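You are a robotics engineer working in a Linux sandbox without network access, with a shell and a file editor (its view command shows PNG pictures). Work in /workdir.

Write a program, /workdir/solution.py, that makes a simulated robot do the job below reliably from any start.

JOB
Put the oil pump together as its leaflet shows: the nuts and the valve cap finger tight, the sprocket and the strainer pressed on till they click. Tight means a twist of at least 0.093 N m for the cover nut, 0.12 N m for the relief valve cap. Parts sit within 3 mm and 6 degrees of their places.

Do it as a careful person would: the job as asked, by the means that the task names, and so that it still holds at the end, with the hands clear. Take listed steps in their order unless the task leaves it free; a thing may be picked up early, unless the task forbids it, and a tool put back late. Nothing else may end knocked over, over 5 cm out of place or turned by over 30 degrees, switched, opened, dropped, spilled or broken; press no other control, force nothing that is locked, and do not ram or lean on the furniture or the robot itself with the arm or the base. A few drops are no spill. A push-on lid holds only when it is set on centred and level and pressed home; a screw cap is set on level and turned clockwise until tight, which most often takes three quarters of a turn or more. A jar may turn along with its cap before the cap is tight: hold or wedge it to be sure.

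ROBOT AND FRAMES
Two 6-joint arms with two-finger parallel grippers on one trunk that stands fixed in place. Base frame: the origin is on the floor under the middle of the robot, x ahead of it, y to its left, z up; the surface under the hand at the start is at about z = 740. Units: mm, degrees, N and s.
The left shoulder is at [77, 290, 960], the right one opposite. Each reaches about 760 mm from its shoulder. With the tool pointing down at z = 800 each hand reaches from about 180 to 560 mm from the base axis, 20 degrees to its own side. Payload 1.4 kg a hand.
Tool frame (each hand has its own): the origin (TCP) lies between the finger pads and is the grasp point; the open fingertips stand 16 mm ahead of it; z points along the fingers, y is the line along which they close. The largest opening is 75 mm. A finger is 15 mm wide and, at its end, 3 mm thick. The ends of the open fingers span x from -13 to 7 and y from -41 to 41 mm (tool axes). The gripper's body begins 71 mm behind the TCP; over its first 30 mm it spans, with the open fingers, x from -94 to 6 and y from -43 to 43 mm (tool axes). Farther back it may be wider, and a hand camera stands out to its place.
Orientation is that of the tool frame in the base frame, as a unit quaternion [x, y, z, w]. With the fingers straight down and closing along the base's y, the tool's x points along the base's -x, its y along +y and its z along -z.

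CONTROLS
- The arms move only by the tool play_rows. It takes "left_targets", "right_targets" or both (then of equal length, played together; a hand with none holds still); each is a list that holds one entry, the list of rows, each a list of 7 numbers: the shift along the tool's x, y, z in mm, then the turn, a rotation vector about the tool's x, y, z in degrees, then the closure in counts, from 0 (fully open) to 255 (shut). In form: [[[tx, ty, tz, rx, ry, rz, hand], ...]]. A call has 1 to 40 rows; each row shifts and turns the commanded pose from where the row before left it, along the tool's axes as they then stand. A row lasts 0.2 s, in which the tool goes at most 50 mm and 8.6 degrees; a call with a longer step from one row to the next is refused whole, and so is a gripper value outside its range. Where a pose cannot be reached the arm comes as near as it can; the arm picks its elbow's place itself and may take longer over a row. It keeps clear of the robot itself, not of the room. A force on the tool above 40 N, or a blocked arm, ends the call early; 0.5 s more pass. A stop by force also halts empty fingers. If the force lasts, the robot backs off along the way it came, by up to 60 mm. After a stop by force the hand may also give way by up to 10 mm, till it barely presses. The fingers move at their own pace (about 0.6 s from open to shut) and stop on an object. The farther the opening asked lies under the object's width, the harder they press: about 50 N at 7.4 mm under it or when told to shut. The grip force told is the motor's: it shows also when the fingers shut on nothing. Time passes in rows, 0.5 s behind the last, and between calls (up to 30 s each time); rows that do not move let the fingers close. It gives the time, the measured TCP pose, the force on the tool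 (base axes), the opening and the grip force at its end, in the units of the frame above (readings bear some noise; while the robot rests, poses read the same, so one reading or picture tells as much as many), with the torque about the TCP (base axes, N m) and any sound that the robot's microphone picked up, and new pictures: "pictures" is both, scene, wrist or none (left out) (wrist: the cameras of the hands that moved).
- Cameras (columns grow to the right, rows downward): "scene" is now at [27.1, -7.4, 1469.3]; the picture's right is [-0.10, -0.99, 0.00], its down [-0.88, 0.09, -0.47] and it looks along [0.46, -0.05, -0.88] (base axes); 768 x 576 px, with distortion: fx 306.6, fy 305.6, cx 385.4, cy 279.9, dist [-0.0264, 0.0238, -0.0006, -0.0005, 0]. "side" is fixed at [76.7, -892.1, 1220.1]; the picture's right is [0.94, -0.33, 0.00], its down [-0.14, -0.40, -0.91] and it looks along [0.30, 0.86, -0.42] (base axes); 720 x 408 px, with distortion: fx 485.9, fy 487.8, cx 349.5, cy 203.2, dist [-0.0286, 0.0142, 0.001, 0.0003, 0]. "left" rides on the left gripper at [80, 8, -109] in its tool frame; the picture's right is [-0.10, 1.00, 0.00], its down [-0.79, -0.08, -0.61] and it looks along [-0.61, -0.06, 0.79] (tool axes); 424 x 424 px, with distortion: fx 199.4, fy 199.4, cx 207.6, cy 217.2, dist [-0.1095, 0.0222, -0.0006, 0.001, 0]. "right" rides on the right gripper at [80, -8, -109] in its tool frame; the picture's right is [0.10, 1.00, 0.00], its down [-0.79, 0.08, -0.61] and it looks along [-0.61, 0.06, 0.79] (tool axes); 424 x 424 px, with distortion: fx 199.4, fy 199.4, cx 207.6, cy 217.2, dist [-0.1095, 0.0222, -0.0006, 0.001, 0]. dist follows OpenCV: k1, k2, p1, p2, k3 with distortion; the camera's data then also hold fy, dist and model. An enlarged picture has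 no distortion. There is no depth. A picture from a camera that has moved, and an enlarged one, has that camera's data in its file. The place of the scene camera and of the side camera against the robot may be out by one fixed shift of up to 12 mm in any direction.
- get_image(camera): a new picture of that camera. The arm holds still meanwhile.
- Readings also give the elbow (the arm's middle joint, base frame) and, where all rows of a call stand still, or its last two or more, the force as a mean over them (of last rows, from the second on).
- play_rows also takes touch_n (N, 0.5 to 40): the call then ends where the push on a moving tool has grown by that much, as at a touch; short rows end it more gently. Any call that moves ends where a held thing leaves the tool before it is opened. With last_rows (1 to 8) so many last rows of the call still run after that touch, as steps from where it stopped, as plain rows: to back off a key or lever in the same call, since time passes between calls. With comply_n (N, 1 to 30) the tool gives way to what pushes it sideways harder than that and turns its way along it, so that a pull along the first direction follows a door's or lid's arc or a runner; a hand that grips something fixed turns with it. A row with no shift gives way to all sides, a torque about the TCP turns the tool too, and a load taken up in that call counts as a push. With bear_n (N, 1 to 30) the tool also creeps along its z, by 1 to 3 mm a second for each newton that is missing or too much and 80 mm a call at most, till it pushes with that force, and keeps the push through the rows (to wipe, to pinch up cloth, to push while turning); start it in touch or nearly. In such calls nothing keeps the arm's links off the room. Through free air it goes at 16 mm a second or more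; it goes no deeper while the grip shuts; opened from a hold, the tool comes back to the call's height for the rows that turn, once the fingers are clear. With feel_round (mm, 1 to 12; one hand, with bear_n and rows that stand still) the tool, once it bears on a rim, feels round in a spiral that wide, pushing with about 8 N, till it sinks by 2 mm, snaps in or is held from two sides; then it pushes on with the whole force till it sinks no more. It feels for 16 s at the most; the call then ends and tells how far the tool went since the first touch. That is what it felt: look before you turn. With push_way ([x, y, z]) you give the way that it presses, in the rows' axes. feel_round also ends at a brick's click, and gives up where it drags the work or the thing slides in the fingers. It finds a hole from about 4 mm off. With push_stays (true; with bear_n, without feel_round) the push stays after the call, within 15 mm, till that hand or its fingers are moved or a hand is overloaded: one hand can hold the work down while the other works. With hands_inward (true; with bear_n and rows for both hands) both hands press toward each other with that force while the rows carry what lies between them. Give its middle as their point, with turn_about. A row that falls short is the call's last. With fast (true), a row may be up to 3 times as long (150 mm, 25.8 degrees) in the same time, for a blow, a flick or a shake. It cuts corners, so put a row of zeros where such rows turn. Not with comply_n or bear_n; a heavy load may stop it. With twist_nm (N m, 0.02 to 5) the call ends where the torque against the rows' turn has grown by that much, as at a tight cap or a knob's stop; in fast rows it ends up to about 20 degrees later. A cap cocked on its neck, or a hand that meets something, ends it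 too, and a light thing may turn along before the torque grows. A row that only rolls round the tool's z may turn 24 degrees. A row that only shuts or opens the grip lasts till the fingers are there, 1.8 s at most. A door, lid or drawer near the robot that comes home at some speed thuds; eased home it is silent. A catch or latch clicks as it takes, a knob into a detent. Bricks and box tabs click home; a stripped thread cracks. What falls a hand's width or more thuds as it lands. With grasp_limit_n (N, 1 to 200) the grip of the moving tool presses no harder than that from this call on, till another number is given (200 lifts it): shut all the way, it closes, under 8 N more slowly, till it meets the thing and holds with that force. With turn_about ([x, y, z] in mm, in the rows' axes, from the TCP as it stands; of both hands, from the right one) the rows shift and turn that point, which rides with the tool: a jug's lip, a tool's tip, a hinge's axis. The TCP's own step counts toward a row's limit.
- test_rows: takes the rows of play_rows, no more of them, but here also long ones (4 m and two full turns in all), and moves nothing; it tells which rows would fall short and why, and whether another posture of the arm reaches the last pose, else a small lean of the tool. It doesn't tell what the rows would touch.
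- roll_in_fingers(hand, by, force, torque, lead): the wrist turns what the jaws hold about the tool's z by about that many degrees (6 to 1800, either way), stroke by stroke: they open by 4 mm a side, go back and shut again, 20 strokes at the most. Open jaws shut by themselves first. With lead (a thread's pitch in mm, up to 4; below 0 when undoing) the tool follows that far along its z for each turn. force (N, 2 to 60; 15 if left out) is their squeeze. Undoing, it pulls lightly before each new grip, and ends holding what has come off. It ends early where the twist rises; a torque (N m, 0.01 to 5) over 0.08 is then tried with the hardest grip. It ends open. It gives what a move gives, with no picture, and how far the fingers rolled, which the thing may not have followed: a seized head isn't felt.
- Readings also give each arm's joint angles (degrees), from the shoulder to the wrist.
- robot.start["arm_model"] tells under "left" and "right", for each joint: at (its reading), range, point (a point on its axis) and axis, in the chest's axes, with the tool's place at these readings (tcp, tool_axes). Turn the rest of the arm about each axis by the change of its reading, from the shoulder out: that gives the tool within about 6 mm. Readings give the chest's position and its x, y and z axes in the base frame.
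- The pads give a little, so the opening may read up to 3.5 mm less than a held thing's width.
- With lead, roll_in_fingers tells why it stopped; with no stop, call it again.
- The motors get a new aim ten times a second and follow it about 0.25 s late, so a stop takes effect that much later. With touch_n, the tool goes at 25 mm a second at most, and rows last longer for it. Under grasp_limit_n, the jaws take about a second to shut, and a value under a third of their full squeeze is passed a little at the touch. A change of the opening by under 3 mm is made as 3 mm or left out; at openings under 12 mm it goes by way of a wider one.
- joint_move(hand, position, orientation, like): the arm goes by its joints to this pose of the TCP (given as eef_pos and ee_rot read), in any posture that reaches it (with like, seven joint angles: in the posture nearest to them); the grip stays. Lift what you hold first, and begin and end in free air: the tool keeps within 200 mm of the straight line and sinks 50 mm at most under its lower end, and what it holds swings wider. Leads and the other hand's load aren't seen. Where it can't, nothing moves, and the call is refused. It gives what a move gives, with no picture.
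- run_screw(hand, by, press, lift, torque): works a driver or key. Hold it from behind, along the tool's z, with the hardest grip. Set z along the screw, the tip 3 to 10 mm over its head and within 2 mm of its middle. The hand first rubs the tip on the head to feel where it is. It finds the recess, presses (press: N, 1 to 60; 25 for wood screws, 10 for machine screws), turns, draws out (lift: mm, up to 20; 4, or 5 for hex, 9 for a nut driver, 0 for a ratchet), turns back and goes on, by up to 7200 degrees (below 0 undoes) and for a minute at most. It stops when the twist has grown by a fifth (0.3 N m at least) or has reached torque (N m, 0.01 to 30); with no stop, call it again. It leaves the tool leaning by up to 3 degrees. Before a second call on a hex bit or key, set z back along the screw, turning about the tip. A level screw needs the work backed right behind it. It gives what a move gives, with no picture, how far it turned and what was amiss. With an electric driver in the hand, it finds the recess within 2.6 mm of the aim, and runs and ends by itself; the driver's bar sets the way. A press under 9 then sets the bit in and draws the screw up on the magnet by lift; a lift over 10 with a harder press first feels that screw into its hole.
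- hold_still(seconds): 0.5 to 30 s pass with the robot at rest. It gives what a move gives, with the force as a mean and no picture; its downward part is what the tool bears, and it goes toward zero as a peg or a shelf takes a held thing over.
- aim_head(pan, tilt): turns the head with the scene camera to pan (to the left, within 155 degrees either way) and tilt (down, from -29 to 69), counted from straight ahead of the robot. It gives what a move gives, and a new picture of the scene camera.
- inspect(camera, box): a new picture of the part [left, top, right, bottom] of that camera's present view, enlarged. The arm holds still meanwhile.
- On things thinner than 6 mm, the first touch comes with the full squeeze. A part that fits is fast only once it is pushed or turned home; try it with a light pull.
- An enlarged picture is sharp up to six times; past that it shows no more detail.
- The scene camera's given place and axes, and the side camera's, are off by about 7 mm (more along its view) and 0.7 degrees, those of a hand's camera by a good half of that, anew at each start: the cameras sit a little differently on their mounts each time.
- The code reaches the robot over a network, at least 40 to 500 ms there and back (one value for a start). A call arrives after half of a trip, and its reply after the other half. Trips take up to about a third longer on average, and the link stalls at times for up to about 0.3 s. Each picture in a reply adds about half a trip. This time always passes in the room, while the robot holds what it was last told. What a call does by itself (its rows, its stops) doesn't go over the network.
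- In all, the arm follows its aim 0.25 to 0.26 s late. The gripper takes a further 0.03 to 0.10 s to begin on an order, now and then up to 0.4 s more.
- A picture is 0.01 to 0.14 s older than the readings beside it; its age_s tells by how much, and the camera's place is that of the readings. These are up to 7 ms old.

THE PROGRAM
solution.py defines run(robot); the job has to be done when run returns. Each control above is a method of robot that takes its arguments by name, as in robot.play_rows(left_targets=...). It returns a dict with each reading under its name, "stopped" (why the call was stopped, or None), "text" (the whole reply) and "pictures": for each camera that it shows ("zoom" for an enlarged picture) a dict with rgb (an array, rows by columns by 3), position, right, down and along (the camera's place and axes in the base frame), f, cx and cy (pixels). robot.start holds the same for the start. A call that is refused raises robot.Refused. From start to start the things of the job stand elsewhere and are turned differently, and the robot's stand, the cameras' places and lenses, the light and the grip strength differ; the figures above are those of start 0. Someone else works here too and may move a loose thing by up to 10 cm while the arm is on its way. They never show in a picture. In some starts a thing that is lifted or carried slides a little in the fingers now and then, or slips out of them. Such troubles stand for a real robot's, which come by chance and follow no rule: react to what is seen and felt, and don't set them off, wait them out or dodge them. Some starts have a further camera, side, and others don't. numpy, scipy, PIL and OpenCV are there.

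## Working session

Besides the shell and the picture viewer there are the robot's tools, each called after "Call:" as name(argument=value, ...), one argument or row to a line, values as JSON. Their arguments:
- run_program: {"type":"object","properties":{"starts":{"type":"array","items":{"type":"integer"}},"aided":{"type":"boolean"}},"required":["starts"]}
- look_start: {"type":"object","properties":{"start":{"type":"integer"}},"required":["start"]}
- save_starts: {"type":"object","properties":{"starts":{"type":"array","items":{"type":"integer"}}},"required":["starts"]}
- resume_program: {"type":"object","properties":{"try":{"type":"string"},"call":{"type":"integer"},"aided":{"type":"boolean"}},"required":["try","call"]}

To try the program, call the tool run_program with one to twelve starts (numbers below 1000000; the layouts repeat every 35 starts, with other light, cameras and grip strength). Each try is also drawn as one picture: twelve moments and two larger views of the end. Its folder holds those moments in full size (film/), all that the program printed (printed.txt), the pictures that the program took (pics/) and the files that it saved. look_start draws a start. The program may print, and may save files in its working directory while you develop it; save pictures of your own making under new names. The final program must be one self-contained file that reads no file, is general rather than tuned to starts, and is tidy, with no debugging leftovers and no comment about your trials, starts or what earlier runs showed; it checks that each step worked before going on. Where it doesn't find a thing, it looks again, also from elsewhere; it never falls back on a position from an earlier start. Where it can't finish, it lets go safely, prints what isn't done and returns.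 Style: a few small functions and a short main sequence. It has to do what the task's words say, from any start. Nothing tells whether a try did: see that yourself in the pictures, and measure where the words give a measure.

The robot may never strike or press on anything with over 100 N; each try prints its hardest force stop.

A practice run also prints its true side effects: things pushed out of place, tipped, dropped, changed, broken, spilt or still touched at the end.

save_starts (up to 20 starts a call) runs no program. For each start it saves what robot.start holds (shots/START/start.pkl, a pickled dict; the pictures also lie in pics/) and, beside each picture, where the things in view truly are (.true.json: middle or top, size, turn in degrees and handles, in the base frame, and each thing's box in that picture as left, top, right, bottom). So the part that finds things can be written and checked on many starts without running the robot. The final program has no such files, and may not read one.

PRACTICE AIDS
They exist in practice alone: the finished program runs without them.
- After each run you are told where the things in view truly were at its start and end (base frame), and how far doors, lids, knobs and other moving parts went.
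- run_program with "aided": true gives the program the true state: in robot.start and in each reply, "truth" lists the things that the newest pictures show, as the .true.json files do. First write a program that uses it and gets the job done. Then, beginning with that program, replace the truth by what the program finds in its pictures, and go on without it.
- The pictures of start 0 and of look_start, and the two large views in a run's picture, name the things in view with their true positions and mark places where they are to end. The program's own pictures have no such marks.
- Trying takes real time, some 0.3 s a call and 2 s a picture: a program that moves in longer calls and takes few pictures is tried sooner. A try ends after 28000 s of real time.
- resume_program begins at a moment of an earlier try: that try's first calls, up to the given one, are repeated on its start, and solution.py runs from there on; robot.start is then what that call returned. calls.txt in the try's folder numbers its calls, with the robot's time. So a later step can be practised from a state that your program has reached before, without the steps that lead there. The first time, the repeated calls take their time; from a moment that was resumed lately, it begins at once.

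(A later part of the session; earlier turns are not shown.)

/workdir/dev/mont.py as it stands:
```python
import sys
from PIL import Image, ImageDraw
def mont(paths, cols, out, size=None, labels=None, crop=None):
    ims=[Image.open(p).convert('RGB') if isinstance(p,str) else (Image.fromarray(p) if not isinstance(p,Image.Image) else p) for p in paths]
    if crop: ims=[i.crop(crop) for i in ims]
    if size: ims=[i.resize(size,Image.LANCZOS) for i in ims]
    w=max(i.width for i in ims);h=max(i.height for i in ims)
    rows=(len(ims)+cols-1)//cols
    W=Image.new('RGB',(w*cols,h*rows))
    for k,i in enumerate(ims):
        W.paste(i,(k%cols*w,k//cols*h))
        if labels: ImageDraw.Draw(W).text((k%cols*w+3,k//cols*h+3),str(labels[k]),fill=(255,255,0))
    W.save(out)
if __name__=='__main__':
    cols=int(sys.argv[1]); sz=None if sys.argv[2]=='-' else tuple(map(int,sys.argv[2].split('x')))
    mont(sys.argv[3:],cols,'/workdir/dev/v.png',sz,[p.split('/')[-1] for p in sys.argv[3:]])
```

View /workdir/runs/024_start112/film.png

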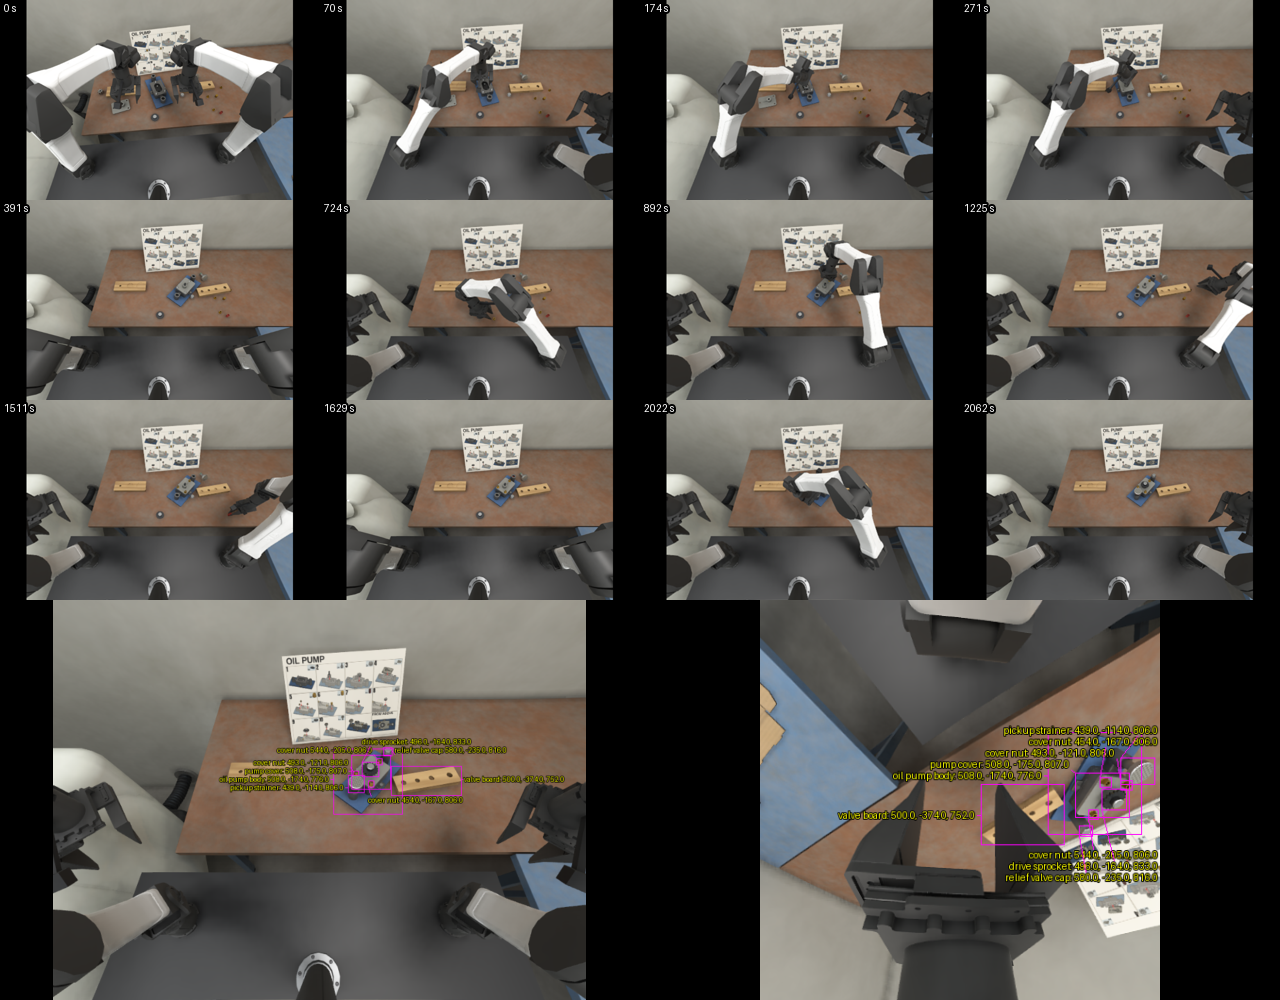

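```bash
cd /workdir/dev; export OPENBLAS_NUM_THREADS=1; python3 lg.py t 24 112 183 256 | cut -c1-220
```

```text
183 plan nut right final=True grip 4.5 tilt 0>0 cost 5.1 lean 31>31 q [-20.  33. 117.  15. -28. -65.] [ 26.  55.  59.  37. -19. -34.] 0.0s
184 r fetch/take/open_to [ 431.8 -354.   812.6] F [-0.6 -0.5  0.5] Mz -0.02 w 23.0  
185 r hover/move/travel [ 436.8 -375.7  785.6] F [0.4 0.2 0.1] Mz 0.01 w 23.0  
186 LOOK spot [('cover nut', 0.8, '[ 1.5 -0.8  0.1  0.2 -0.  59.8]')]
187 r approach/slide/slide [ 437.1 -378.3  771.5] err [-0.2 -0.7  0.2] F [ 0.5 -0.1  0.8] Mz -0.03 w 23.0  
188 r approach/slide/slide [ 437.2 -378.3  761. ] err [-0.1 -0.7 -0.4] F [ 0.  -0.4  0. ] Mz 0.02 w 23.0  
189 r approach/slide/slide [ 437.5 -377.9  753.6] err [ 0.2 -0.3  0.3] F [0.7 0.5 0.5] Mz 0.02 w 23.0  
190 r take/clasp/open_to [ 436.4 -377.5  753.4] F [-0.6 -0.2  2.2] Mz -0.01 w 11.9  
191 r rise/slide/slide [ 432.9 -375.6  777.8] err [-3.4  1.9 -5.5] F [-1.8  0.6 -1.1] Mz 0.02 w 11.9  
192 LOOK regard [('cover nut', 0.83, '[ 1.7  3.  -2.1  0.2  0.1 -0.2]')]
193 r hover/move/travel [558.5 -24.2 844.9] F [-0.2  0.   0.6] Mz 0.02 w 11.9  
194 LOOK regard [('cover nut', 0.81, '[ 1.1  3.3 -2.  -0.1 -0.   0. ]')]
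195 LOOK sight_body [('oil pump body', 0.65, '[-0.3  1.6  0.   0.6 -0.   0.2]')]
196 r approach/slide/slide [559.4 -21.1 836.6] err [1.  0.2 1.7] F [ 0.3  0.  -0.1] Mz 0.01 w 11.9  
197 r approach/slide/slide [557.2 -20.3 827.6] err [-1.2  1.  -2.3] F [-4.8 -2.9 -0.4] Mz 0.0 w 11.9  
198 LOOK regard [('cover nut', 0.8, '[ 1.1  3.3 -2.  -0.  -0.   0. ]')]
199 LOOK sight_body [('oil pump body', 0.69, '[-0.3  2.1 -0.3  0.1  0.4  0.5]')]
200 r approach/slide/slide [557.8 -21.1 824.6] err [-0.4 -0.3  0.5] F [-1.1 -0.9  0.1] Mz -0.03 w 11.9  
201 r feed/slide/slide [558.5 -22.4 820.7] err [ 0.3 -1.5  2.1] F [-1.6 -1.3  2.1] Mz 0.01 w 11.9  
202 r feed/slide/slide [558.2 -21.6 820.4] err [ 0.  -0.7  5.7] F [-0.3 -1.7  3.8] Mz 0.01 w 11.9  
203 r feed/slide/slide [558.1 -21.4 820.3] err [-0.1 -0.5 -0.1] F [-0.7 -1.2  4.2] Mz 0.02 w 11.9  
204   fed [ 0.  -0.6  7.4] over 6: at [46.9  2.1 67.8] tilt 0.1 yaw 50 F [-0.7, -1.2, 4.2] Mz 0.02 w 11.9 lag 12.3  
205 r nsert/start_thread/swing [569.2 -12.2 835.8] F [3.3 1.7 4.6] Mz 0.1 w 12.0  
206   started [12.6  8.4 23. ]: at [61.5  7.2 83.4] tilt 4.1 yaw -49 F [3.3, 1.7, 4.6] Mz 0.1 w 12.0 lag 31.1  
207 r mount/put_in/insert/ease [560.8 -19.3 823. ] F [ 2.4  1.1 -4.4] Mz 0.0 w 12.0  
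208 r insert/slide/slide [569.4 -13.6 829.5] err [ 11.9   6.5 -10.6] F [-3.6 -3.6 -1. ] Mz 0.06 w 12.0  
209 r put_in/insert/swing [557.9 -21.1 824.8] F [ 8.   2.3 -7.3] Mz -0.04 w 11.9  
210 LOOK regard [('cover nut', 0.78, '[ 1.1  3.2 -2.7  1.2 -0.3 -0.2]')]
211 LOOK sight_body [('oil pump body', 0.65, '[-0.5  2.5  3.5  1.3  0.2  0.5]')]
212 r approach/slide/slide [557.3 -21.3 825.6] err [ -0.8  -1.5 -13.4] F [  5.1   2.  -13.9] Mz -0.06 w 11.9  
213 r approach/slide/slide [557.2 -21.4 825.9] err [-1.  -1.6 -8.1] F [  4.5   1.8 -14.6] Mz -0.02 w 11.9  
214 LOOK regard [('cover nut', 0.79, '[ 1.2  3.2 -2.2  0.1 -0.7 -0.2]')]
215 LOOK sight_body [('oil pump body', 0.66, '[-1.4  2.2  4.5  1.2  0.2  0.5]')]
216 r approach/slide/slide [556.9 -21.4 826.1] err [-0.3 -1.3 -3.8] F [  3.5   1.3 -16.6] Mz -0.02 w 11.9  
217 r feed/slide/slide [558.  -21.  825.9] err [ 0.7 -1.   5.8] F [  6.9   2.3 -10.7] Mz -0.05 w 12.0  
218 r feed/slide/slide [557.8 -20.8 826.3] err [ 0.6 -0.7  6.4] F [ 13.5   3.8 -10. ] Mz 0.0 w 12.0  
219 r feed/slide/slide [557.8 -20.6 825. ] err [ 0.6 -0.5  4.7] F [ 8.   2.6 -6.3] Mz 0.0 w 11.9  
220 r feed/slide/slide [557.5 -20.5 824.5] err [ 0.2 -0.5  5.4] F [ 5.9  0.7 -5.9] Mz -0.02 w 11.9  
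221 r feed/slide/slide [557.5 -20.6 823.9] err [ 0.2 -0.6  5.1] F [ 0.4 -1.6 -7.5] Mz 0.0 w 11.9  
222 r feed/slide/slide [557.8 -20.4 823.7] err [ 0.6 -0.3  5. ] F [ 5.  -0.2 -3.4] Mz -0.01 w 11.9  
223 r feed/slide/slide [557.7 -20.2 823.4] err [ 0.4 -0.2  4.6] F [ 4.5 -1.8 -2. ] Mz -0.02 w 11.9  
224 r feed/slide/slide [557.2 -20.3 822.8] err [-0.  -0.2  4.1] F [ 0.4 -3.1 -3.1] Mz 0.02 w 11.9  
225 r feed/slide/slide [557.3 -20.2 822.6] err [0.1 0.1 3.9] F [ 1.7 -2.1 -1.5] Mz -0.04 w 11.9  
226 r feed/slide/slide [557.4 -20.1 822.4] err [0.1 0.1 3.7] F [ 3.3 -1.8 -0.3] Mz -0.04 w 11.9  
227 r feed/slide/slide [557.6 -20.1 822. ] err [ 0.2 -0.   3.3] F [ 4.  -1.3  2.2] Mz -0.01 w 11.9  
228 r feed/slide/slide [557.7 -19.9 821.7] err [0.1 0.2 3. ] F [ 3.3 -2.4  4.7] Mz 0.01 w 11.9  
229 r feed/slide/slide [557.8 -19.9 821.5] err [ 0.1 -0.   2.8] F [ 3.7 -2.1  5.1] Mz -0.02 w 11.9  
230 r feed/slide/slide [557.4 -19.6 821.4] err [-0.4  0.3  2.7] F [ 3.9 -0.8  5.7] Mz 0.03 w 11.9  
231   fed [0.3 0.6 2.7] over 6: at [46.8  4.2 68.2] tilt 1.8 yaw 48 F [3.9, -0.8, 5.7] Mz 0.03 w 11.9 lag 7.4  
232 r nsert/start_thread/swing [559.1 -16.4 822.8] F [-4.4 -8.2  1.7] Mz 0.07 w 12.0  
233   started [3.1 3.2 4.1]: at [50.2  5.9 69.6] tilt 2.8 yaw -51 F [-4.4, -8.2, 1.7] Mz 0.07 w 12.0 lag 11.8  
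234 r mount/put_in/insert/ease [559.4 -19.8 822.2] F [ 2.6  1.6 -0.7] Mz 0.06 w 12.0  
235 PRINT Attempt 1 at the nut: the right arm cannot reach that far.
236 r fill/clear_hands/ease [559.8 -21.  822.1] F [ 0.4 -1.  -0.6] Mz -0.02 w 12.0  
237 r rise/slide/slide [560.  -20.6 822.6] err [ 0.2  0.4 -9.5] F [-0.5 -1.9 -3.1] Mz -0.01 w 12.0  
238 r rise/slide/slide [560.7 -20.3 823.6] err [ 0.9  0.6 -8.5] F [ 1.2  0.1 -6.2] Mz 0.05 w 12.0  
239 r hover/move/travel [ 436.7 -378.9  785.7] F [-0.9  0.3  0.8] Mz -0.02 w 12.0  
240 r approach/slide/slide [ 439.2 -378.4  769.7] err [ 1.8 -0.4  0.5] F [ 0.5 -0.2  0. ] Mz -0.01 w 12.0  
241 r approach/slide/slide [ 437.6 -378.6  761.4] err [ 0.3 -0.5  0.3] F [ 0.4 -0.3 -0.5] Mz -0.03 w 12.0  
242 r feed/slide/slide [ 437.7 -378.2  757.2] err [ 0.4 -0.1  1.8] F [-0.6  0.7  2.4] Mz 0.0 w 12.0  
243 r feed/slide/slide [ 437.9 -378.   756.5] err [0.6 0.1 5.3] F [-0.5 -1.4  5.5] Mz 0.02 w 12.0  
244 r ds/set_down/release/ease [ 438.  -378.2  757.6] F [-0.7  0.3  1.1] Mz -0.04 w 12.0  
245 r set_down/release/open_to [ 438.  -378.2  757.6] F [-1.1 -1.1  0.2] Mz 0.0 w 23.0  
246 r set_down/slide/slide [ 435.9 -376.9  783.2] err [-2.2  1.4 -4.4] F [-0.8 -0.2 -1.1] Mz 0.04 w 23.0  
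247 r fill/clear_hands/open_to [ 435.4 -377.3  783.2] F [ 0.7 -0.6  0.4] Mz 0.01 w 33.0  
248 r rise/slide/slide [ 435.8 -377.3  813.2] err [ 0.4 -0.   0.1] F [-0.2  0.7 -1.6] Mz 0.02 w 33.0  
249 r survey/park/travel [ 171.5 -375.1 1012.1] F [ 0.3 -0.1  0.7] Mz 0.03 w 33.0  
250 l prepare/survey/survey [  91.5  430.3 1012.9] F [0.5 1.  0.2] Mz 0.03 w 37.6  
251 r prepare/survey/survey [  95.9 -420.3 1010.8] F [-0.5  1.4 -1.6] Mz 0.02 w 33.0  
253 l survey/park/travel [ 166.4  385.1 1012.2] F [-0.5  0.  -0.5] Mz 0.01 w 37.6  
254 r survey/park/travel [ 168.9 -374.8 1010.9] F [-0.2  0.  -0.2] Mz -0.03 w 33.0  
```

```bash
cd /workdir; wc -l src/*.py; cat src/70_skills.py
```

```text
   86 src/10_geom.py
  125 src/20_shapes.py
  106 src/25_parts.py
  209 src/30_view.py
  216 src/40_arm.py
  195 src/50_plan.py
  163 src/55_find.py
   75 src/60_calibrate.py
  557 src/70_skills.py
   53 src/90_main.py
 1785 total


# ---------------------------------------------------------------- the bench

PARTS = (DRIVE, IDLER, COVER, NUT, NUT, NUT, PLUNGER, SPRING, CAP, SPROCKET, STRAINER)


class Bench:
    """The arms and what is known of the table and the things on it."""

    def __init__(self, robot):
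        self.robot, self.arms = robot, [Arm(robot, "left"), Arm(robot, "right")]
        self.body, self.things, self.fixtures, self.table = None, [], [PLATFORM], None
        self.correction = np.eye(4)  # of the scene camera's given frame
        self.whim = 0  # how much chance has a say in the choice of grasps and viewpoints

    @property
    def fitted(self):
        return [thing for thing in self.things if thing.fitted]

    def besides(self, thing):
        return [other for other in self.things if other is not thing]

    def relief(self, without=None):
        return Relief(self.fixtures + self.besides(without))

    def screens(self, thing):
        """The solids that may hide some of a thing."""
        return [EAVES] + [other.solid for other in self.besides(thing) if other.gap(thing) < 90]

    def park(self, *arms):
        for arm in arms:
            if abs(arm.q - arm.parking).max() > 3:
                travel(arm, arm.parking, self.relief())

    def move(self, arm, q):
        """Takes an arm to joint angles, once the other is out of its way."""
        self.park(*(other for other in self.arms if other is not arm))
        travel(arm, q, self.relief(arm.load))

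    def hover(self, arm, tool, height):
        """Brings the tool over a pose, as near to that height above it as the arm reaches.
        Beside a taller thing it comes straight down from above that."""
        heights = np.r_[height:height + 80:5, height:height / 4:-3]
        tools = np.array([backed(tool, h) for h in heights])
        fit, room = leeway(arm.solve(tools)) > 0, self.relief(arm.load).headroom(tools, riders(arm))
        if not fit.any():
            raise Trouble(f"the {arm.name} arm cannot reach that far")
        top = heights[fit][room[fit].clip(None, 0).argmax()]
        self.move(arm, arm.solve(backed(tool, top)))
        if top > height + 5:
            arm.approach([backed(tool, h) for h in np.linspace(top - 5, height, 2 + int((top - height) / 25))])

    def overlook(self, points, distance, screens=(), slant=0):
        """Brings a hand's camera above some points, slant mm aside, to where the screens hide few of them.
        Returns its arm."""
        relief, middle, offers = self.relief(), points.mean(0), []
        for arm in self.arms:
            postures, eyes = viewpoints(arm, middle, relief, (distance, distance + 150), 15)
            costs = abs(norm(eyes[:, :2], axis=1) - slant) + eyes[:, 2] / 3 + norm(postures - arm.q, axis=1) / 8
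            order = np.argsort(costs)
            offers += [(costs[k] + 500 * blocked(screens, points, middle + eyes[k]).mean(), arm, postures[k])
                       for k in (*order[:3], *order[3:600:15])]
        if not offers:
            raise Trouble("no hand's camera can be brought to see that place")
        _, arm, q = min(offers, key=lambda offer: offer[0] + 20 * self.whim * RANDOM.random())
        self.move(arm, q)
        if arm.closure:
            arm.open_to(OPEN)
        return arm


def place_body(bench, view, area):
    """Finds the body.  At first sight it also sets the scene camera right, for it stands level on the table."""
    pose = find_body(view, area, bench.body and bench.body.pose)
    level = frame((*pose[:2, 3], TABLE_Z), (0, 0, yaw_of(pose)))
    if bench.body is None:
        bench.body, bench.correction = Thing(BODY, level), level @ inv(pose)
        view.camera = bench.correction @ view.camera
    elif norm(twist(inv(bench.body.pose) @ level) * (1, 1, 1, 2, 2, 2)) > 3:
        shift = level @ inv(bench.body.pose)
        for thing in bench.body, *bench.fitted:
            thing.pose = shift @ thing.pose
        for arm in bench.arms:
            arm.calibrated = False


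def survey(bench):
    """Finds the body and everything around it with the scene camera, with the arms turned aside."""
    bench.park(*bench.arms)
    for arm in bench.arms:
        arm.play(eased([arm.q, arm.parking * (2, 1, 1, 1, 1, 1)]))
    view = overview(bench.robot)
    bench.park(*bench.arms)
    view.camera = bench.correction @ view.camera
    outline, area = find_table(view)
    area &= ~view.covered([PLATFORM.solid], 15)
    leaflets = find_leaflet(view, area)
    area &= ~view.covered([thing.solid for thing in leaflets])
    place_body(bench, view, area)
    bench.table = np.float32(view.on_level(outline, TABLE_Z)[:, :2])
    bench.fixtures = [PLATFORM, find_car(bench.table), *leaflets]
    known = [bench.body, *bench.fitted, *find_boards(view, area)]
    view.screens = [thing.solid for thing in (PLATFORM, *known)]
    wanted = list(PARTS)
    for thing in bench.fitted:
        wanted.remove(thing.kind)
    bench.things = known + find_parts(view, wanted, known, area)


def past_fingers(view, arm):
    return ~view.covered([(fingers(arm.width), arm.pose)], 8)


def examine(bench, thing):
    """Looks closely at how a part rests, and at what stands next to it.  Returns whether it is there."""
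    kind, others = thing.kind, bench.besides(thing)
    for slant in 0, 90:
        arm = bench.overlook(thing.points[::20], 170 + kind.shape.size / 2, bench.screens(thing), slant)
        view = arm.look(thing.middle, kind.shape.size + 80, bench.screens(thing))
        mask = past_fingers(view, arm) & unexplained(view, kind.colour, others)
        score, pose = recognise(view, kind, view.pixels(thing.middle), 20, others, mask, 0.2)
        if score > 0.7:
            break
    else:
        return False
    thing.pose = pose
    for other in others:
        if other is not bench.body and not other.fitted and norm(other.middle - thing.middle) < 200:
            view.screens[1:] = bench.screens(other)
            score, pose = view.locate(other.kind.shape, [other.pose], 6, (3, 3, 0.01, 0.01, 0.01, 1), keep=1)
            other.pose = pose if score > 0.4 else other.pose
    return True


def hideouts(bench):
    """Where to look for a part: behind and at the known things first, then all over the table,
    whose near side may have been hidden by the robot."""
    big = [thing.middle[:2] for thing in bench.things if thing.kind.grip is None]
    leaning = [thing.middle[:2] for thing in bench.things if thing.kind.propped and tilt_of(thing.pose) > 10]
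    grid = [np.array((x, y)) for x, y in product(range(70, 800, 160), range(-800, 801, 160))
            if max(cv2.pointPolygonTest(bench.table, (x + 240 * hidden, y), True) for hidden in (0, abs(y) > 450)) > -60]
    return [np.array([*p, TABLE_Z]) for p in [p + 50 * unit(p) for p in big] + leaning + sorted(grid, key=norm)]


def search(bench, kind):
    """Looks for a part with the hands' cameras."""
    for point in hideouts(bench):
        with suppress(Trouble):
            arm = bench.overlook(point[None], 220)
            view = arm.look(point, 280, [thing.solid for thing in bench.things + bench.fixtures])
            for thing in find_parts(view, [kind], bench.things, past_fingers(view, arm)):
                bench.things.append(thing)
                if examine(bench, thing):
                    return thing
                bench.things.remove(thing)
    raise Trouble(f"the {kind.name} is not found")


# ---------------------------------------------------------------- handling

def end_on(view, T, shape):
    """Whether a long shape is seen along its axis, which hides how it leans."""
    return shape.size > 60 and abs(unit(view.eye - apply(T, shape.middle)) @ T[:3, 2]) > 0.955


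def spot(bench, arm, thing):
    """Corrects a resting thing's pose to where the hand's camera sees it from here."""
    shape = thing.kind.shape
    view = arm.look(thing.middle, shape.size + 20, bench.screens(thing))
    upright = abs(thing.pose[2, 2]) > 0.998
    fixed = not upright and end_on(view, thing.pose, shape)
    lean = 0.2 if upright or fixed else 3
    slack, shown = (15, 15, 1, lean, lean, 0.2 if fixed else 15), view.shows(shape, thing.pose)
    score, pose = view.locate(shape, thing.kind.variants(thing.pose), 10 if shown > 0.6 else 4, slack)
    if score > 0.28 and shown > 0.3:
        thing.pose = pose
    elif shown > 0.6:
        raise Trouble(f"the {thing.kind.name} is not where it was")


def regard(bench, arm):
    """Looks at the thing in the hand and corrects how it is held."""
    thing = arm.load
    shape, thing.pose = thing.kind.shape, arm.pose @ thing.held
    view = arm.look(thing.middle, shape.size + 16, bench.screens(thing))
    lean = 0.1 if end_on(view, thing.pose, shape) else 3
    slack, axes = (3, 1, 1, min(lean, 1), lean, lean), arm.pose[:3, :3]
    score, pose = view.locate(shape, view.depths(thing.pose, 4, 3), 6, slack, axes, level=False)
    if score < 0.45:
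        slid = [turned_about(T, apply(arm.pose, PINCH), angle * axes[:, 1])
                for T in view.depths(thing.pose, 8, 5) for angle in (0, -7, 7, -15, 15)]
        second = view.locate(shape, slid, 12, slack, axes, level=False)
        score, pose = second if second[0] > score + 0.05 else (score, pose)
    clear = view.shows(shape, thing.pose) > 0.45
    if arm.width < 4 or clear and score < 0.24:
        raise Trouble(f"the {thing.kind.name} is not seen in the hand")
    if clear:
        thing.pose, thing.held = pose, inv(arm.pose) @ pose


def nearest_grasp(thing, grip, tool):
    """The tool's pose, of all that hold a thing at a grip, which comes nearest to a given one."""
    tools = thing.pose @ grasps(thing, grip, 3).reshape(-1, 4, 4)
    return tools[np.argmax((tools[:, :3, :3] * tool[:3, :3]).sum((1, 2)))]


def clasp(arm, thing, grip):
    """Shuts the jaws on a thing, which centres it and lays it flat against the pads."""
    x, z, width = grip
    arm.open_to(0, grasp_limit_n=thing.kind.squeeze)
    if abs(arm.width - width) > 5:
        raise Trouble(f"the fingers missed the {thing.kind.name}")
    held = inv(arm.pose) @ thing.pose
    point, axis = apply(held, (x, 0, z)), held[:3, 2]
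    held = frame((0, -point[1], 0)) @ turned_about(held, point, np.degrees(np.cross(axis, unit(axis * (1, 0, 1)))))
    arm.load, thing.held = thing, held @ spin(2, askew(thing.kind, inv(held)))


def release(arm):
    """Lets go of the held thing where it is."""
    arm.load.pose, arm.load = arm.pose @ arm.load.held, None
    arm.ease()
    arm.open_to(arm.width + 2 * GAP + 1)


def close_in(arm, tool, heights):
    """Lowers the open jaws to a grasp."""
    arm.approach([backed(tool, height) for height in heights])
    for _ in range(4):
        miss = apply(arm.pose, PINCH) - apply(tool, PINCH)
        if norm(miss) < 2.2 or arm.stopped:
            break
        arm.slide(frame(0.35 * miss) @ tool)
    if norm(apply(arm.pose, PINCH) - apply(tool, PINCH)) > 5:
        raise Trouble(f"something is in the way of the {arm.name} hand")


def take(bench, transfer):
    """Picks a thing up and lifts it clear of what is around it."""
    arm, thing, tool = transfer.arm, transfer.thing, transfer.thing.pose @ transfer.grasp
    arm.open_to(transfer.grip[2] + 2 * GAP)
    bench.hover(arm, tool, HOVER)
    spot(bench, arm, thing)
    close_in(arm, nearest_grasp(thing, transfer.grip, tool), (18, 8, 0))
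    clasp(arm, thing, transfer.grip)
    thing.origin, relief = thing.pose, bench.relief(thing)
    arm.rise(HOVER - min(relief.above(relief.fine, thing.pose, thing.kind.shape.points), 0))
    regard(bench, arm)


def feed(arm, goal, mouth=np.inf):
    """Lowers the held thing to a pose, or till it rests on something.  Above the height
    mouth it is steered over that pose.  Returns by how much it misses the pose."""
    held, rests = arm.load.held, 0
    for _ in range(24):
        pose = arm.pose @ held
        miss, steered, resting = (pose - goal)[:3, 3], pose[2, 3] > mouth - 3, arm.lag > 7
        rests += resting
        if arm.stopped or rests > 4 or (miss[2] < 1 or resting) and not (steered and norm(miss[:2]) > 0.7):
            break
        step = 0 if resting else np.clip(miss[2], 0, 6 if steered else 10)
        arm.slide(raised(raised(goal, miss[2]) if steered else pose, -step) @ inv(held), 3, held[:3, 3])
    return (arm.pose @ held - goal)[:3, 3]


def set_down(bench, arm, goal):
    """Puts the held thing down at a pose."""
    tool = goal @ inv(arm.load.held)
    bench.hover(arm, tool, HOVER)
    arm.approach([raised(tool, 15), raised(tool, 7)])
    feed(arm, raised(goal, -8), -np.inf)
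    thing = arm.load
    release(arm)
    arm.slide(backed(arm.pose, HOVER))
    thing.pose = goal


# ---------------------------------------------------------------- assembling

TWIST = 0.2


@dataclass(eq=False)
class Place:
    """Where on the body a part goes.  The heights are those of the part's foot: where it first comes
    near anything, where it goes in, as far as the hand takes it, and home.  It fits every period degrees
    from yaw (0: anyhow).  It is screwed home if it has a thread's lead, and pressed home if it clicks."""
    kind: Kind
    x: float
    y: float
    clear: float
    mouth: float
    release: float
    home: float
    period: float = 0
    yaw: float = 0
    lead: float = 0
    clicks: bool = False
    part: Thing = None
    fast: bool = False

    def at(self, z, yaw=0):
        return frame((self.x, self.y, z), (0, 0, self.yaw + yaw))


def fetch(bench, thing, place):
    """Picks a part up, by way of a better spot if need be, and holds it over its place.  Returns the arm."""
    goals = np.array([bench.body.pose @ place.at(place.release, yaw) for yaw in np.arange(0, 360, place.period or 10)])
    rise = max(place.clear, DECK_Z) + 20 - place.release
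    for _ in range(5):
        if not examine(bench, thing):
            raise Trouble(f"the {thing.kind.name} is not where it was")
        transfer, final = plan(bench, thing, goals, place.period > 0, rise, (0, -40, -80) if place.lead else (0,))
        take(bench, transfer)
        arm, held = transfer.arm, transfer.thing.held
        goal = matched(transfer.goal, transfer.goal @ transfer.grasp @ held, place.period * final)
        if final:
            bench.hover(arm, goal @ inv(held), rise)
            return arm
        set_down(bench, arm, goal)
    raise Trouble(f"the {thing.kind.name} could not be brought to its place")


def sight_body(bench, arm, place):
    """The body's pose as the hand's camera sees it from here."""
    screens = [other.solid for other in bench.things if other.fitted or other is arm.load]
    view = arm.look(apply(bench.body.pose, (0.8 * place.x, place.y, DECK_Z)), 190, screens)
    if view.shows(BODY.shape, bench.body.pose) < 0.08:
        return bench.body.pose
    for slack in 2, 5:
        score, pose = view.locate(BODY.shape, [bench.body.pose], 3 * slack, np.repeat((slack, slack / 10), 3), level=False)
        if score > 0.3:
            return pose
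    raise Trouble("the pump body is not seen")


def aim(bench, arm, place):
    """The pose, as the hand's camera sees it from here, in which the held part stands on the body's level 0."""
    regard(bench, arm)
    return matched(sight_body(bench, arm, place) @ place.at(0), arm.load.pose, place.period)


def start_thread(bench, arm):
    """Gives the held part its first turn, while it rests on its thread."""
    axis, angles = (arm.pose @ arm.load.held)[:3, 3], np.arange(10, 181, 10)
    tools = np.array([turned_about(arm.pose, axis, (0, 0, -angle)) for angle in angles])
    relief = bench.relief(arm.load)
    free = np.cumprod((leeway(arm.solve(tools)) > 2) & (relief.above(relief.coarse, tools, PALM) > 0)).astype(bool)
    if free.any():
        arm.swing(axis, -angles[free][-1], 2, twist_nm=TWIST)


def insert(bench, arm, place):
    """Lets the held part down into its place as far as it goes with a light push."""
    thing, relief = arm.load, bench.relief(arm.load)
    for _ in range(4):
        for heights in (14, 9), (4,):
            base = aim(bench, arm, place)
            arm.approach([raised(base, place.clear + height) @ inv(thing.held) for height in heights], thing.held[:3, 3])
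        lowest = 2 - relief.above(relief.fine, base @ inv(thing.held), finger_points(round(arm.width + 2)))
        depth = max(place.release, lowest)
        over = 6 * (lowest < place.release - 2 and (place.home == place.release or place.lead > 0))
        goal = raised(base, depth - over)
        miss = feed(arm, goal, base[2, 3] + place.mouth)
        status(bench, arm, f'fed {miss} over {over}')
        for radius in 3, 5:
            if miss[2] - over > 2.5:
                arm.wiggle(radius, radius * 1.5 * (place.period > 0))
                miss = feed(arm, goal)
                status(bench, arm, f'wiggled {miss}')
        down = miss[2] - over <= 2.5 and depth < place.mouth and norm(miss[:2]) < (1.5 if place.lead else 8)
        if down and place.lead:
            start_thread(bench, arm)
            miss = (arm.pose @ thing.held - goal)[:3, 3]
            status(bench, arm, f'started {miss}')
            down = miss[2] - over <= 3 and norm(miss[:2]) < 4
        if down:
            return
        arm.ease()
        arm.slide(matched(raised(base, place.clear + 20), arm.pose @ thing.held, place.period) @ inv(thing.held))
        if place.lead:
            arm.swing(base[:3, 3], wrap(yaw_of(thing.pose) - yaw_of(arm.pose @ thing.held) - 90) + 90)
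    raise Trouble(f"the {thing.kind.name} does not go into its place")


def press(arm, place):
    """Presses the held part straight down, ever harder.  Returns whether it clicked."""
    tool, arm.clicked, sunk = arm.pose, False, 0
    point = apply(arm.load.held, (0, 0, place.kind.grip[1]))
    for force in range(4, 33, 4):
        arm.push(raised(tool, -sunk), point, force)
        status(B[0], arm, f'push {force}')
        sunk = apply(tool, point)[2] - apply(arm.pose, point)[2]
        if arm.clicked or arm.stopped or sunk > place.release - place.home + 4 + 0.35 * force:
            break
    return arm.clicked


def put_in(bench, thing, place):
    """Brings a loose part to its place and leaves it there.  Returns the arm."""
    arm = fetch(bench, thing, place)
    try:
        insert(bench, arm, place)
        place.fast = place.clicks and tilt_of(arm.pose) > 148 and press(arm, place)
        release(arm)
    finally:
        if arm.load is None or arm.width < 4:
            place.part, thing.fitted = thing, True
            thing.pose = matched(bench.body.pose @ place.at(place.home), thing.pose)
    arm.rise(HOVER)
    return arm


def settle(bench, arm, place):
    """Looks how the part sits in its place.  Returns how far it is above home, or None if it is not seen."""
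    thing, body = place.part, sight_body(bench, arm, place)
    shape, yaw = thing.kind.shape, yaw_of(inv(body @ place.at(0)) @ thing.pose)
    top = max(place.release, min(place.mouth, place.home + 25)) + 2
    guesses = [T for z in np.arange(place.home, top, 3) for T in thing.kind.variants(body @ place.at(z, yaw), 3)]
    middle = apply(body @ place.at((place.home + top) / 2), shape.middle)
    view = arm.look(middle, shape.size + 10 + top - place.home, bench.screens(thing))
    score, pose = view.locate(shape, guesses, 1.5, (0.3, 0.3, 3, 1, 1, 8), level=False)
    if score < 0.38 or view.shows(shape, pose) < 0.15:
        return None
    thing.pose = bench.body.pose @ inv(body) @ pose
    return (inv(body) @ pose)[2, 3] - place.home


def in_bore(bench, place):
    """Whether the part's colour shows down in the valve's bore."""
    mouth = bench.body.pose @ place.at(VALVE_Z)
    view = bench.overlook(mouth[None, :3, 3], 170).look(mouth[:3, 3], 150)
    bore = view.covered([([Prism(0, 0.1, disc(11))], mouth)])
    return view.colours[place.kind.colour][bore].mean() > 0.05


def seated(bench, arm, place):
    """How far the part is above home, seen by an arm that is there, or else from above.
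    If it is not in its place after all, it counts as loose again."""
    thing = place.part
    if place.kind in (PLUNGER, SPRING):
        high = 0 if in_bore(bench, place) or in_bore(bench, place) else None
    else:
        high = arm and settle(bench, arm, place)
        for slant in 70, 110:
            if high is None:
                high = settle(bench, bench.overlook(thing.points[::20], 190, bench.screens(thing), slant), place)
    if high is None:
        place.part, place.fast, thing.fitted = None, False, False
        raise Trouble(f"the {thing.kind.name} is not seen in its place")
    return high


def station(bench, place, lengths):
    """The arm, and its grasp on the part at home, that suit best for turning the part to that
    grasp through one of the lengths, in degrees.  Returns these three."""
    home, step = Thing(place.kind, bench.body.pose @ place.at(place.home)), 10
    tools = home.pose @ spin(2, np.arange(0, 360, step))[:, None] @ grasps(home, place.kind.grip)[0]
    relief, best = bench.relief(place.part), (np.inf,)
    for arm in bench.arms:
        efforts = effort(arm, tools, place.kind.grip[2], relief)
        for length in lengths:
            costs = np.max([np.roll(efforts, -k, 0) for k in range(length // step + 1)], 0) + 400 / max(length, 60)
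            if costs.min() < best[0]:
                best = costs.min(), arm, tools[np.unravel_index(costs.argmin(), costs.shape)], length
    if best[0] == np.inf:
        raise Trouble(f"no way was found to reach the {place.kind.name} in its place")
    return best[1:]


def heading(tool):
    """The direction on the table, in degrees, along which the jaws close."""
    return np.degrees(np.arctan2(tool[1, 1], tool[0, 1]))


def tighten(bench, place, high):
    """Screws a part down, stroke by stroke, till it twice resists the twist at its seat."""
    arm, last, length = station(bench, place, (60, 120, 180))
    thing, axis, tight = place.part, (bench.body.pose @ place.at(0))[:3, 3], 0
    opening = thing.kind.grip[2] + 2 * GAP + 2
    arm.open_to(opening)
    for stroke in range(int(2 * 360 * (place.mouth - place.home) / place.lead / length)):
        angle = (yaw_of(thing.pose) + 90 - heading(last) - 8) % 60 + 8 + (length - 60) * (not tight)
        start = raised(turned_about(last, axis, (0, 0, angle)), high)
        if stroke:
            arm.swing(axis, angle - (heading(arm.pose) - heading(last) + 60) % 360 + 60)
        else:
            bench.hover(arm, start, HOVER)
        close_in(arm, start, (0,) if stroke else (16, 6, 0))
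        clasp(arm, thing, thing.kind.grip)
        before = heading(arm.pose)
        arm.swing(axis, -angle, 4 * (place.home + high > place.release - 1), twist_nm=TWIST)
        stopped, turned = arm.stopped, (before - heading(arm.pose) + 20) % 360 - 20
        status(bench, arm, f'stroke {turned:.0f} of {angle:.0f}')
        thing.pose, arm.load = turned_about(thing.pose, axis, (0, 0, heading(arm.pose) - 90 - yaw_of(thing.pose))), None
        arm.open_to(opening)
        seen = settle(bench, arm, place) if stopped or stroke % 2 else None
        high = high - place.lead * turned / 360 if seen is None else seen
        tight = tight + 1 if "torque" in str(stopped) and high < 1.5 else 0
        if tight == 2:
            break
    arm.rise(HOVER)
    return tight == 2


def press_again(bench, place, high):
    """Takes a new hold of a part that has not clicked and presses it.  Returns whether it clicked."""
    arm, tool, _ = station(bench, place, (0,))
    arm.open_to(place.kind.grip[2] + 2 * GAP)
    bench.hover(arm, raised(tool, high), HOVER)
    close_in(arm, raised(tool, high), (16, 6, 0))
    clasp(arm, place.part, place.kind.grip)
    clicked = press(arm, place)
    release(arm)
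    arm.rise(HOVER)
    return clicked


def choose(bench, place):
    """A loose part for a place: the nearest of its kind.  After trouble, only those seen from close by count."""
    if place.kind is IDLER:
        drive = next(thing for thing in bench.things if thing.kind is DRIVE)
        place.yaw = 22.5 - yaw_of(inv(bench.body.pose) @ drive.pose)
    loose = [thing for thing in bench.things if thing.kind is place.kind and not thing.fitted]
    if bench.whim:
        phantoms = [thing for thing in loose if not examine(bench, thing)]
        bench.things, loose = ([thing for thing in things if thing not in phantoms] for things in (bench.things, loose))
    return min(loose or [search(bench, place.kind)], key=lambda thing: norm(thing.middle - bench.body.middle))


def mount(bench, place):
    """Puts a part in its place, unless one is there, and makes sure that it is home."""
    arm = None if place.part else put_in(bench, choose(bench, place), place)
    high = seated(bench, arm, place)
    if place.lead:
        place.fast = tighten(bench, place, high)
    elif place.clicks:
        place.fast = place.fast or press_again(bench, place, high)
    else:
        place.fast = high < 2.5
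    if not place.fast:
        raise Trouble(f"the {place.kind.name} is not home")


def leaflet():
    """The places, in the order in which they are filled."""
    return [Place(DRIVE, DRIVE_X, 0, 41.3, FLOOR_Z, 16.2, 16.2),
            Place(IDLER, IDLER_X, 0, 51.3, 51.3, 40, FLOOR_Z, period=45),
            Place(COVER, 0, 0, 99.5, 66.5, 52, 52, period=360),
            *(Place(NUT, *stud, STUD_Z, STUD_Z, 67, 60.5, lead=1.25) for stud in STUDS),
            Place(PLUNGER, VALVE_X, 0, VALVE_Z, VALVE_Z, 62, 16),
            Place(SPRING, VALVE_X, 0, 71, 71, 58, 38),
            Place(CAP, VALVE_X, 0, VALVE_Z, VALVE_Z, 70.5, 66, lead=1.5),
            Place(SPROCKET, DRIVE_X, 0, 99.5, 99.5, 89, 83.3, clicks=True),
            Place(STRAINER, SOCKET_X, 0, SOCKET_Z, SOCKET_Z, 39, 32, clicks=True)]
```

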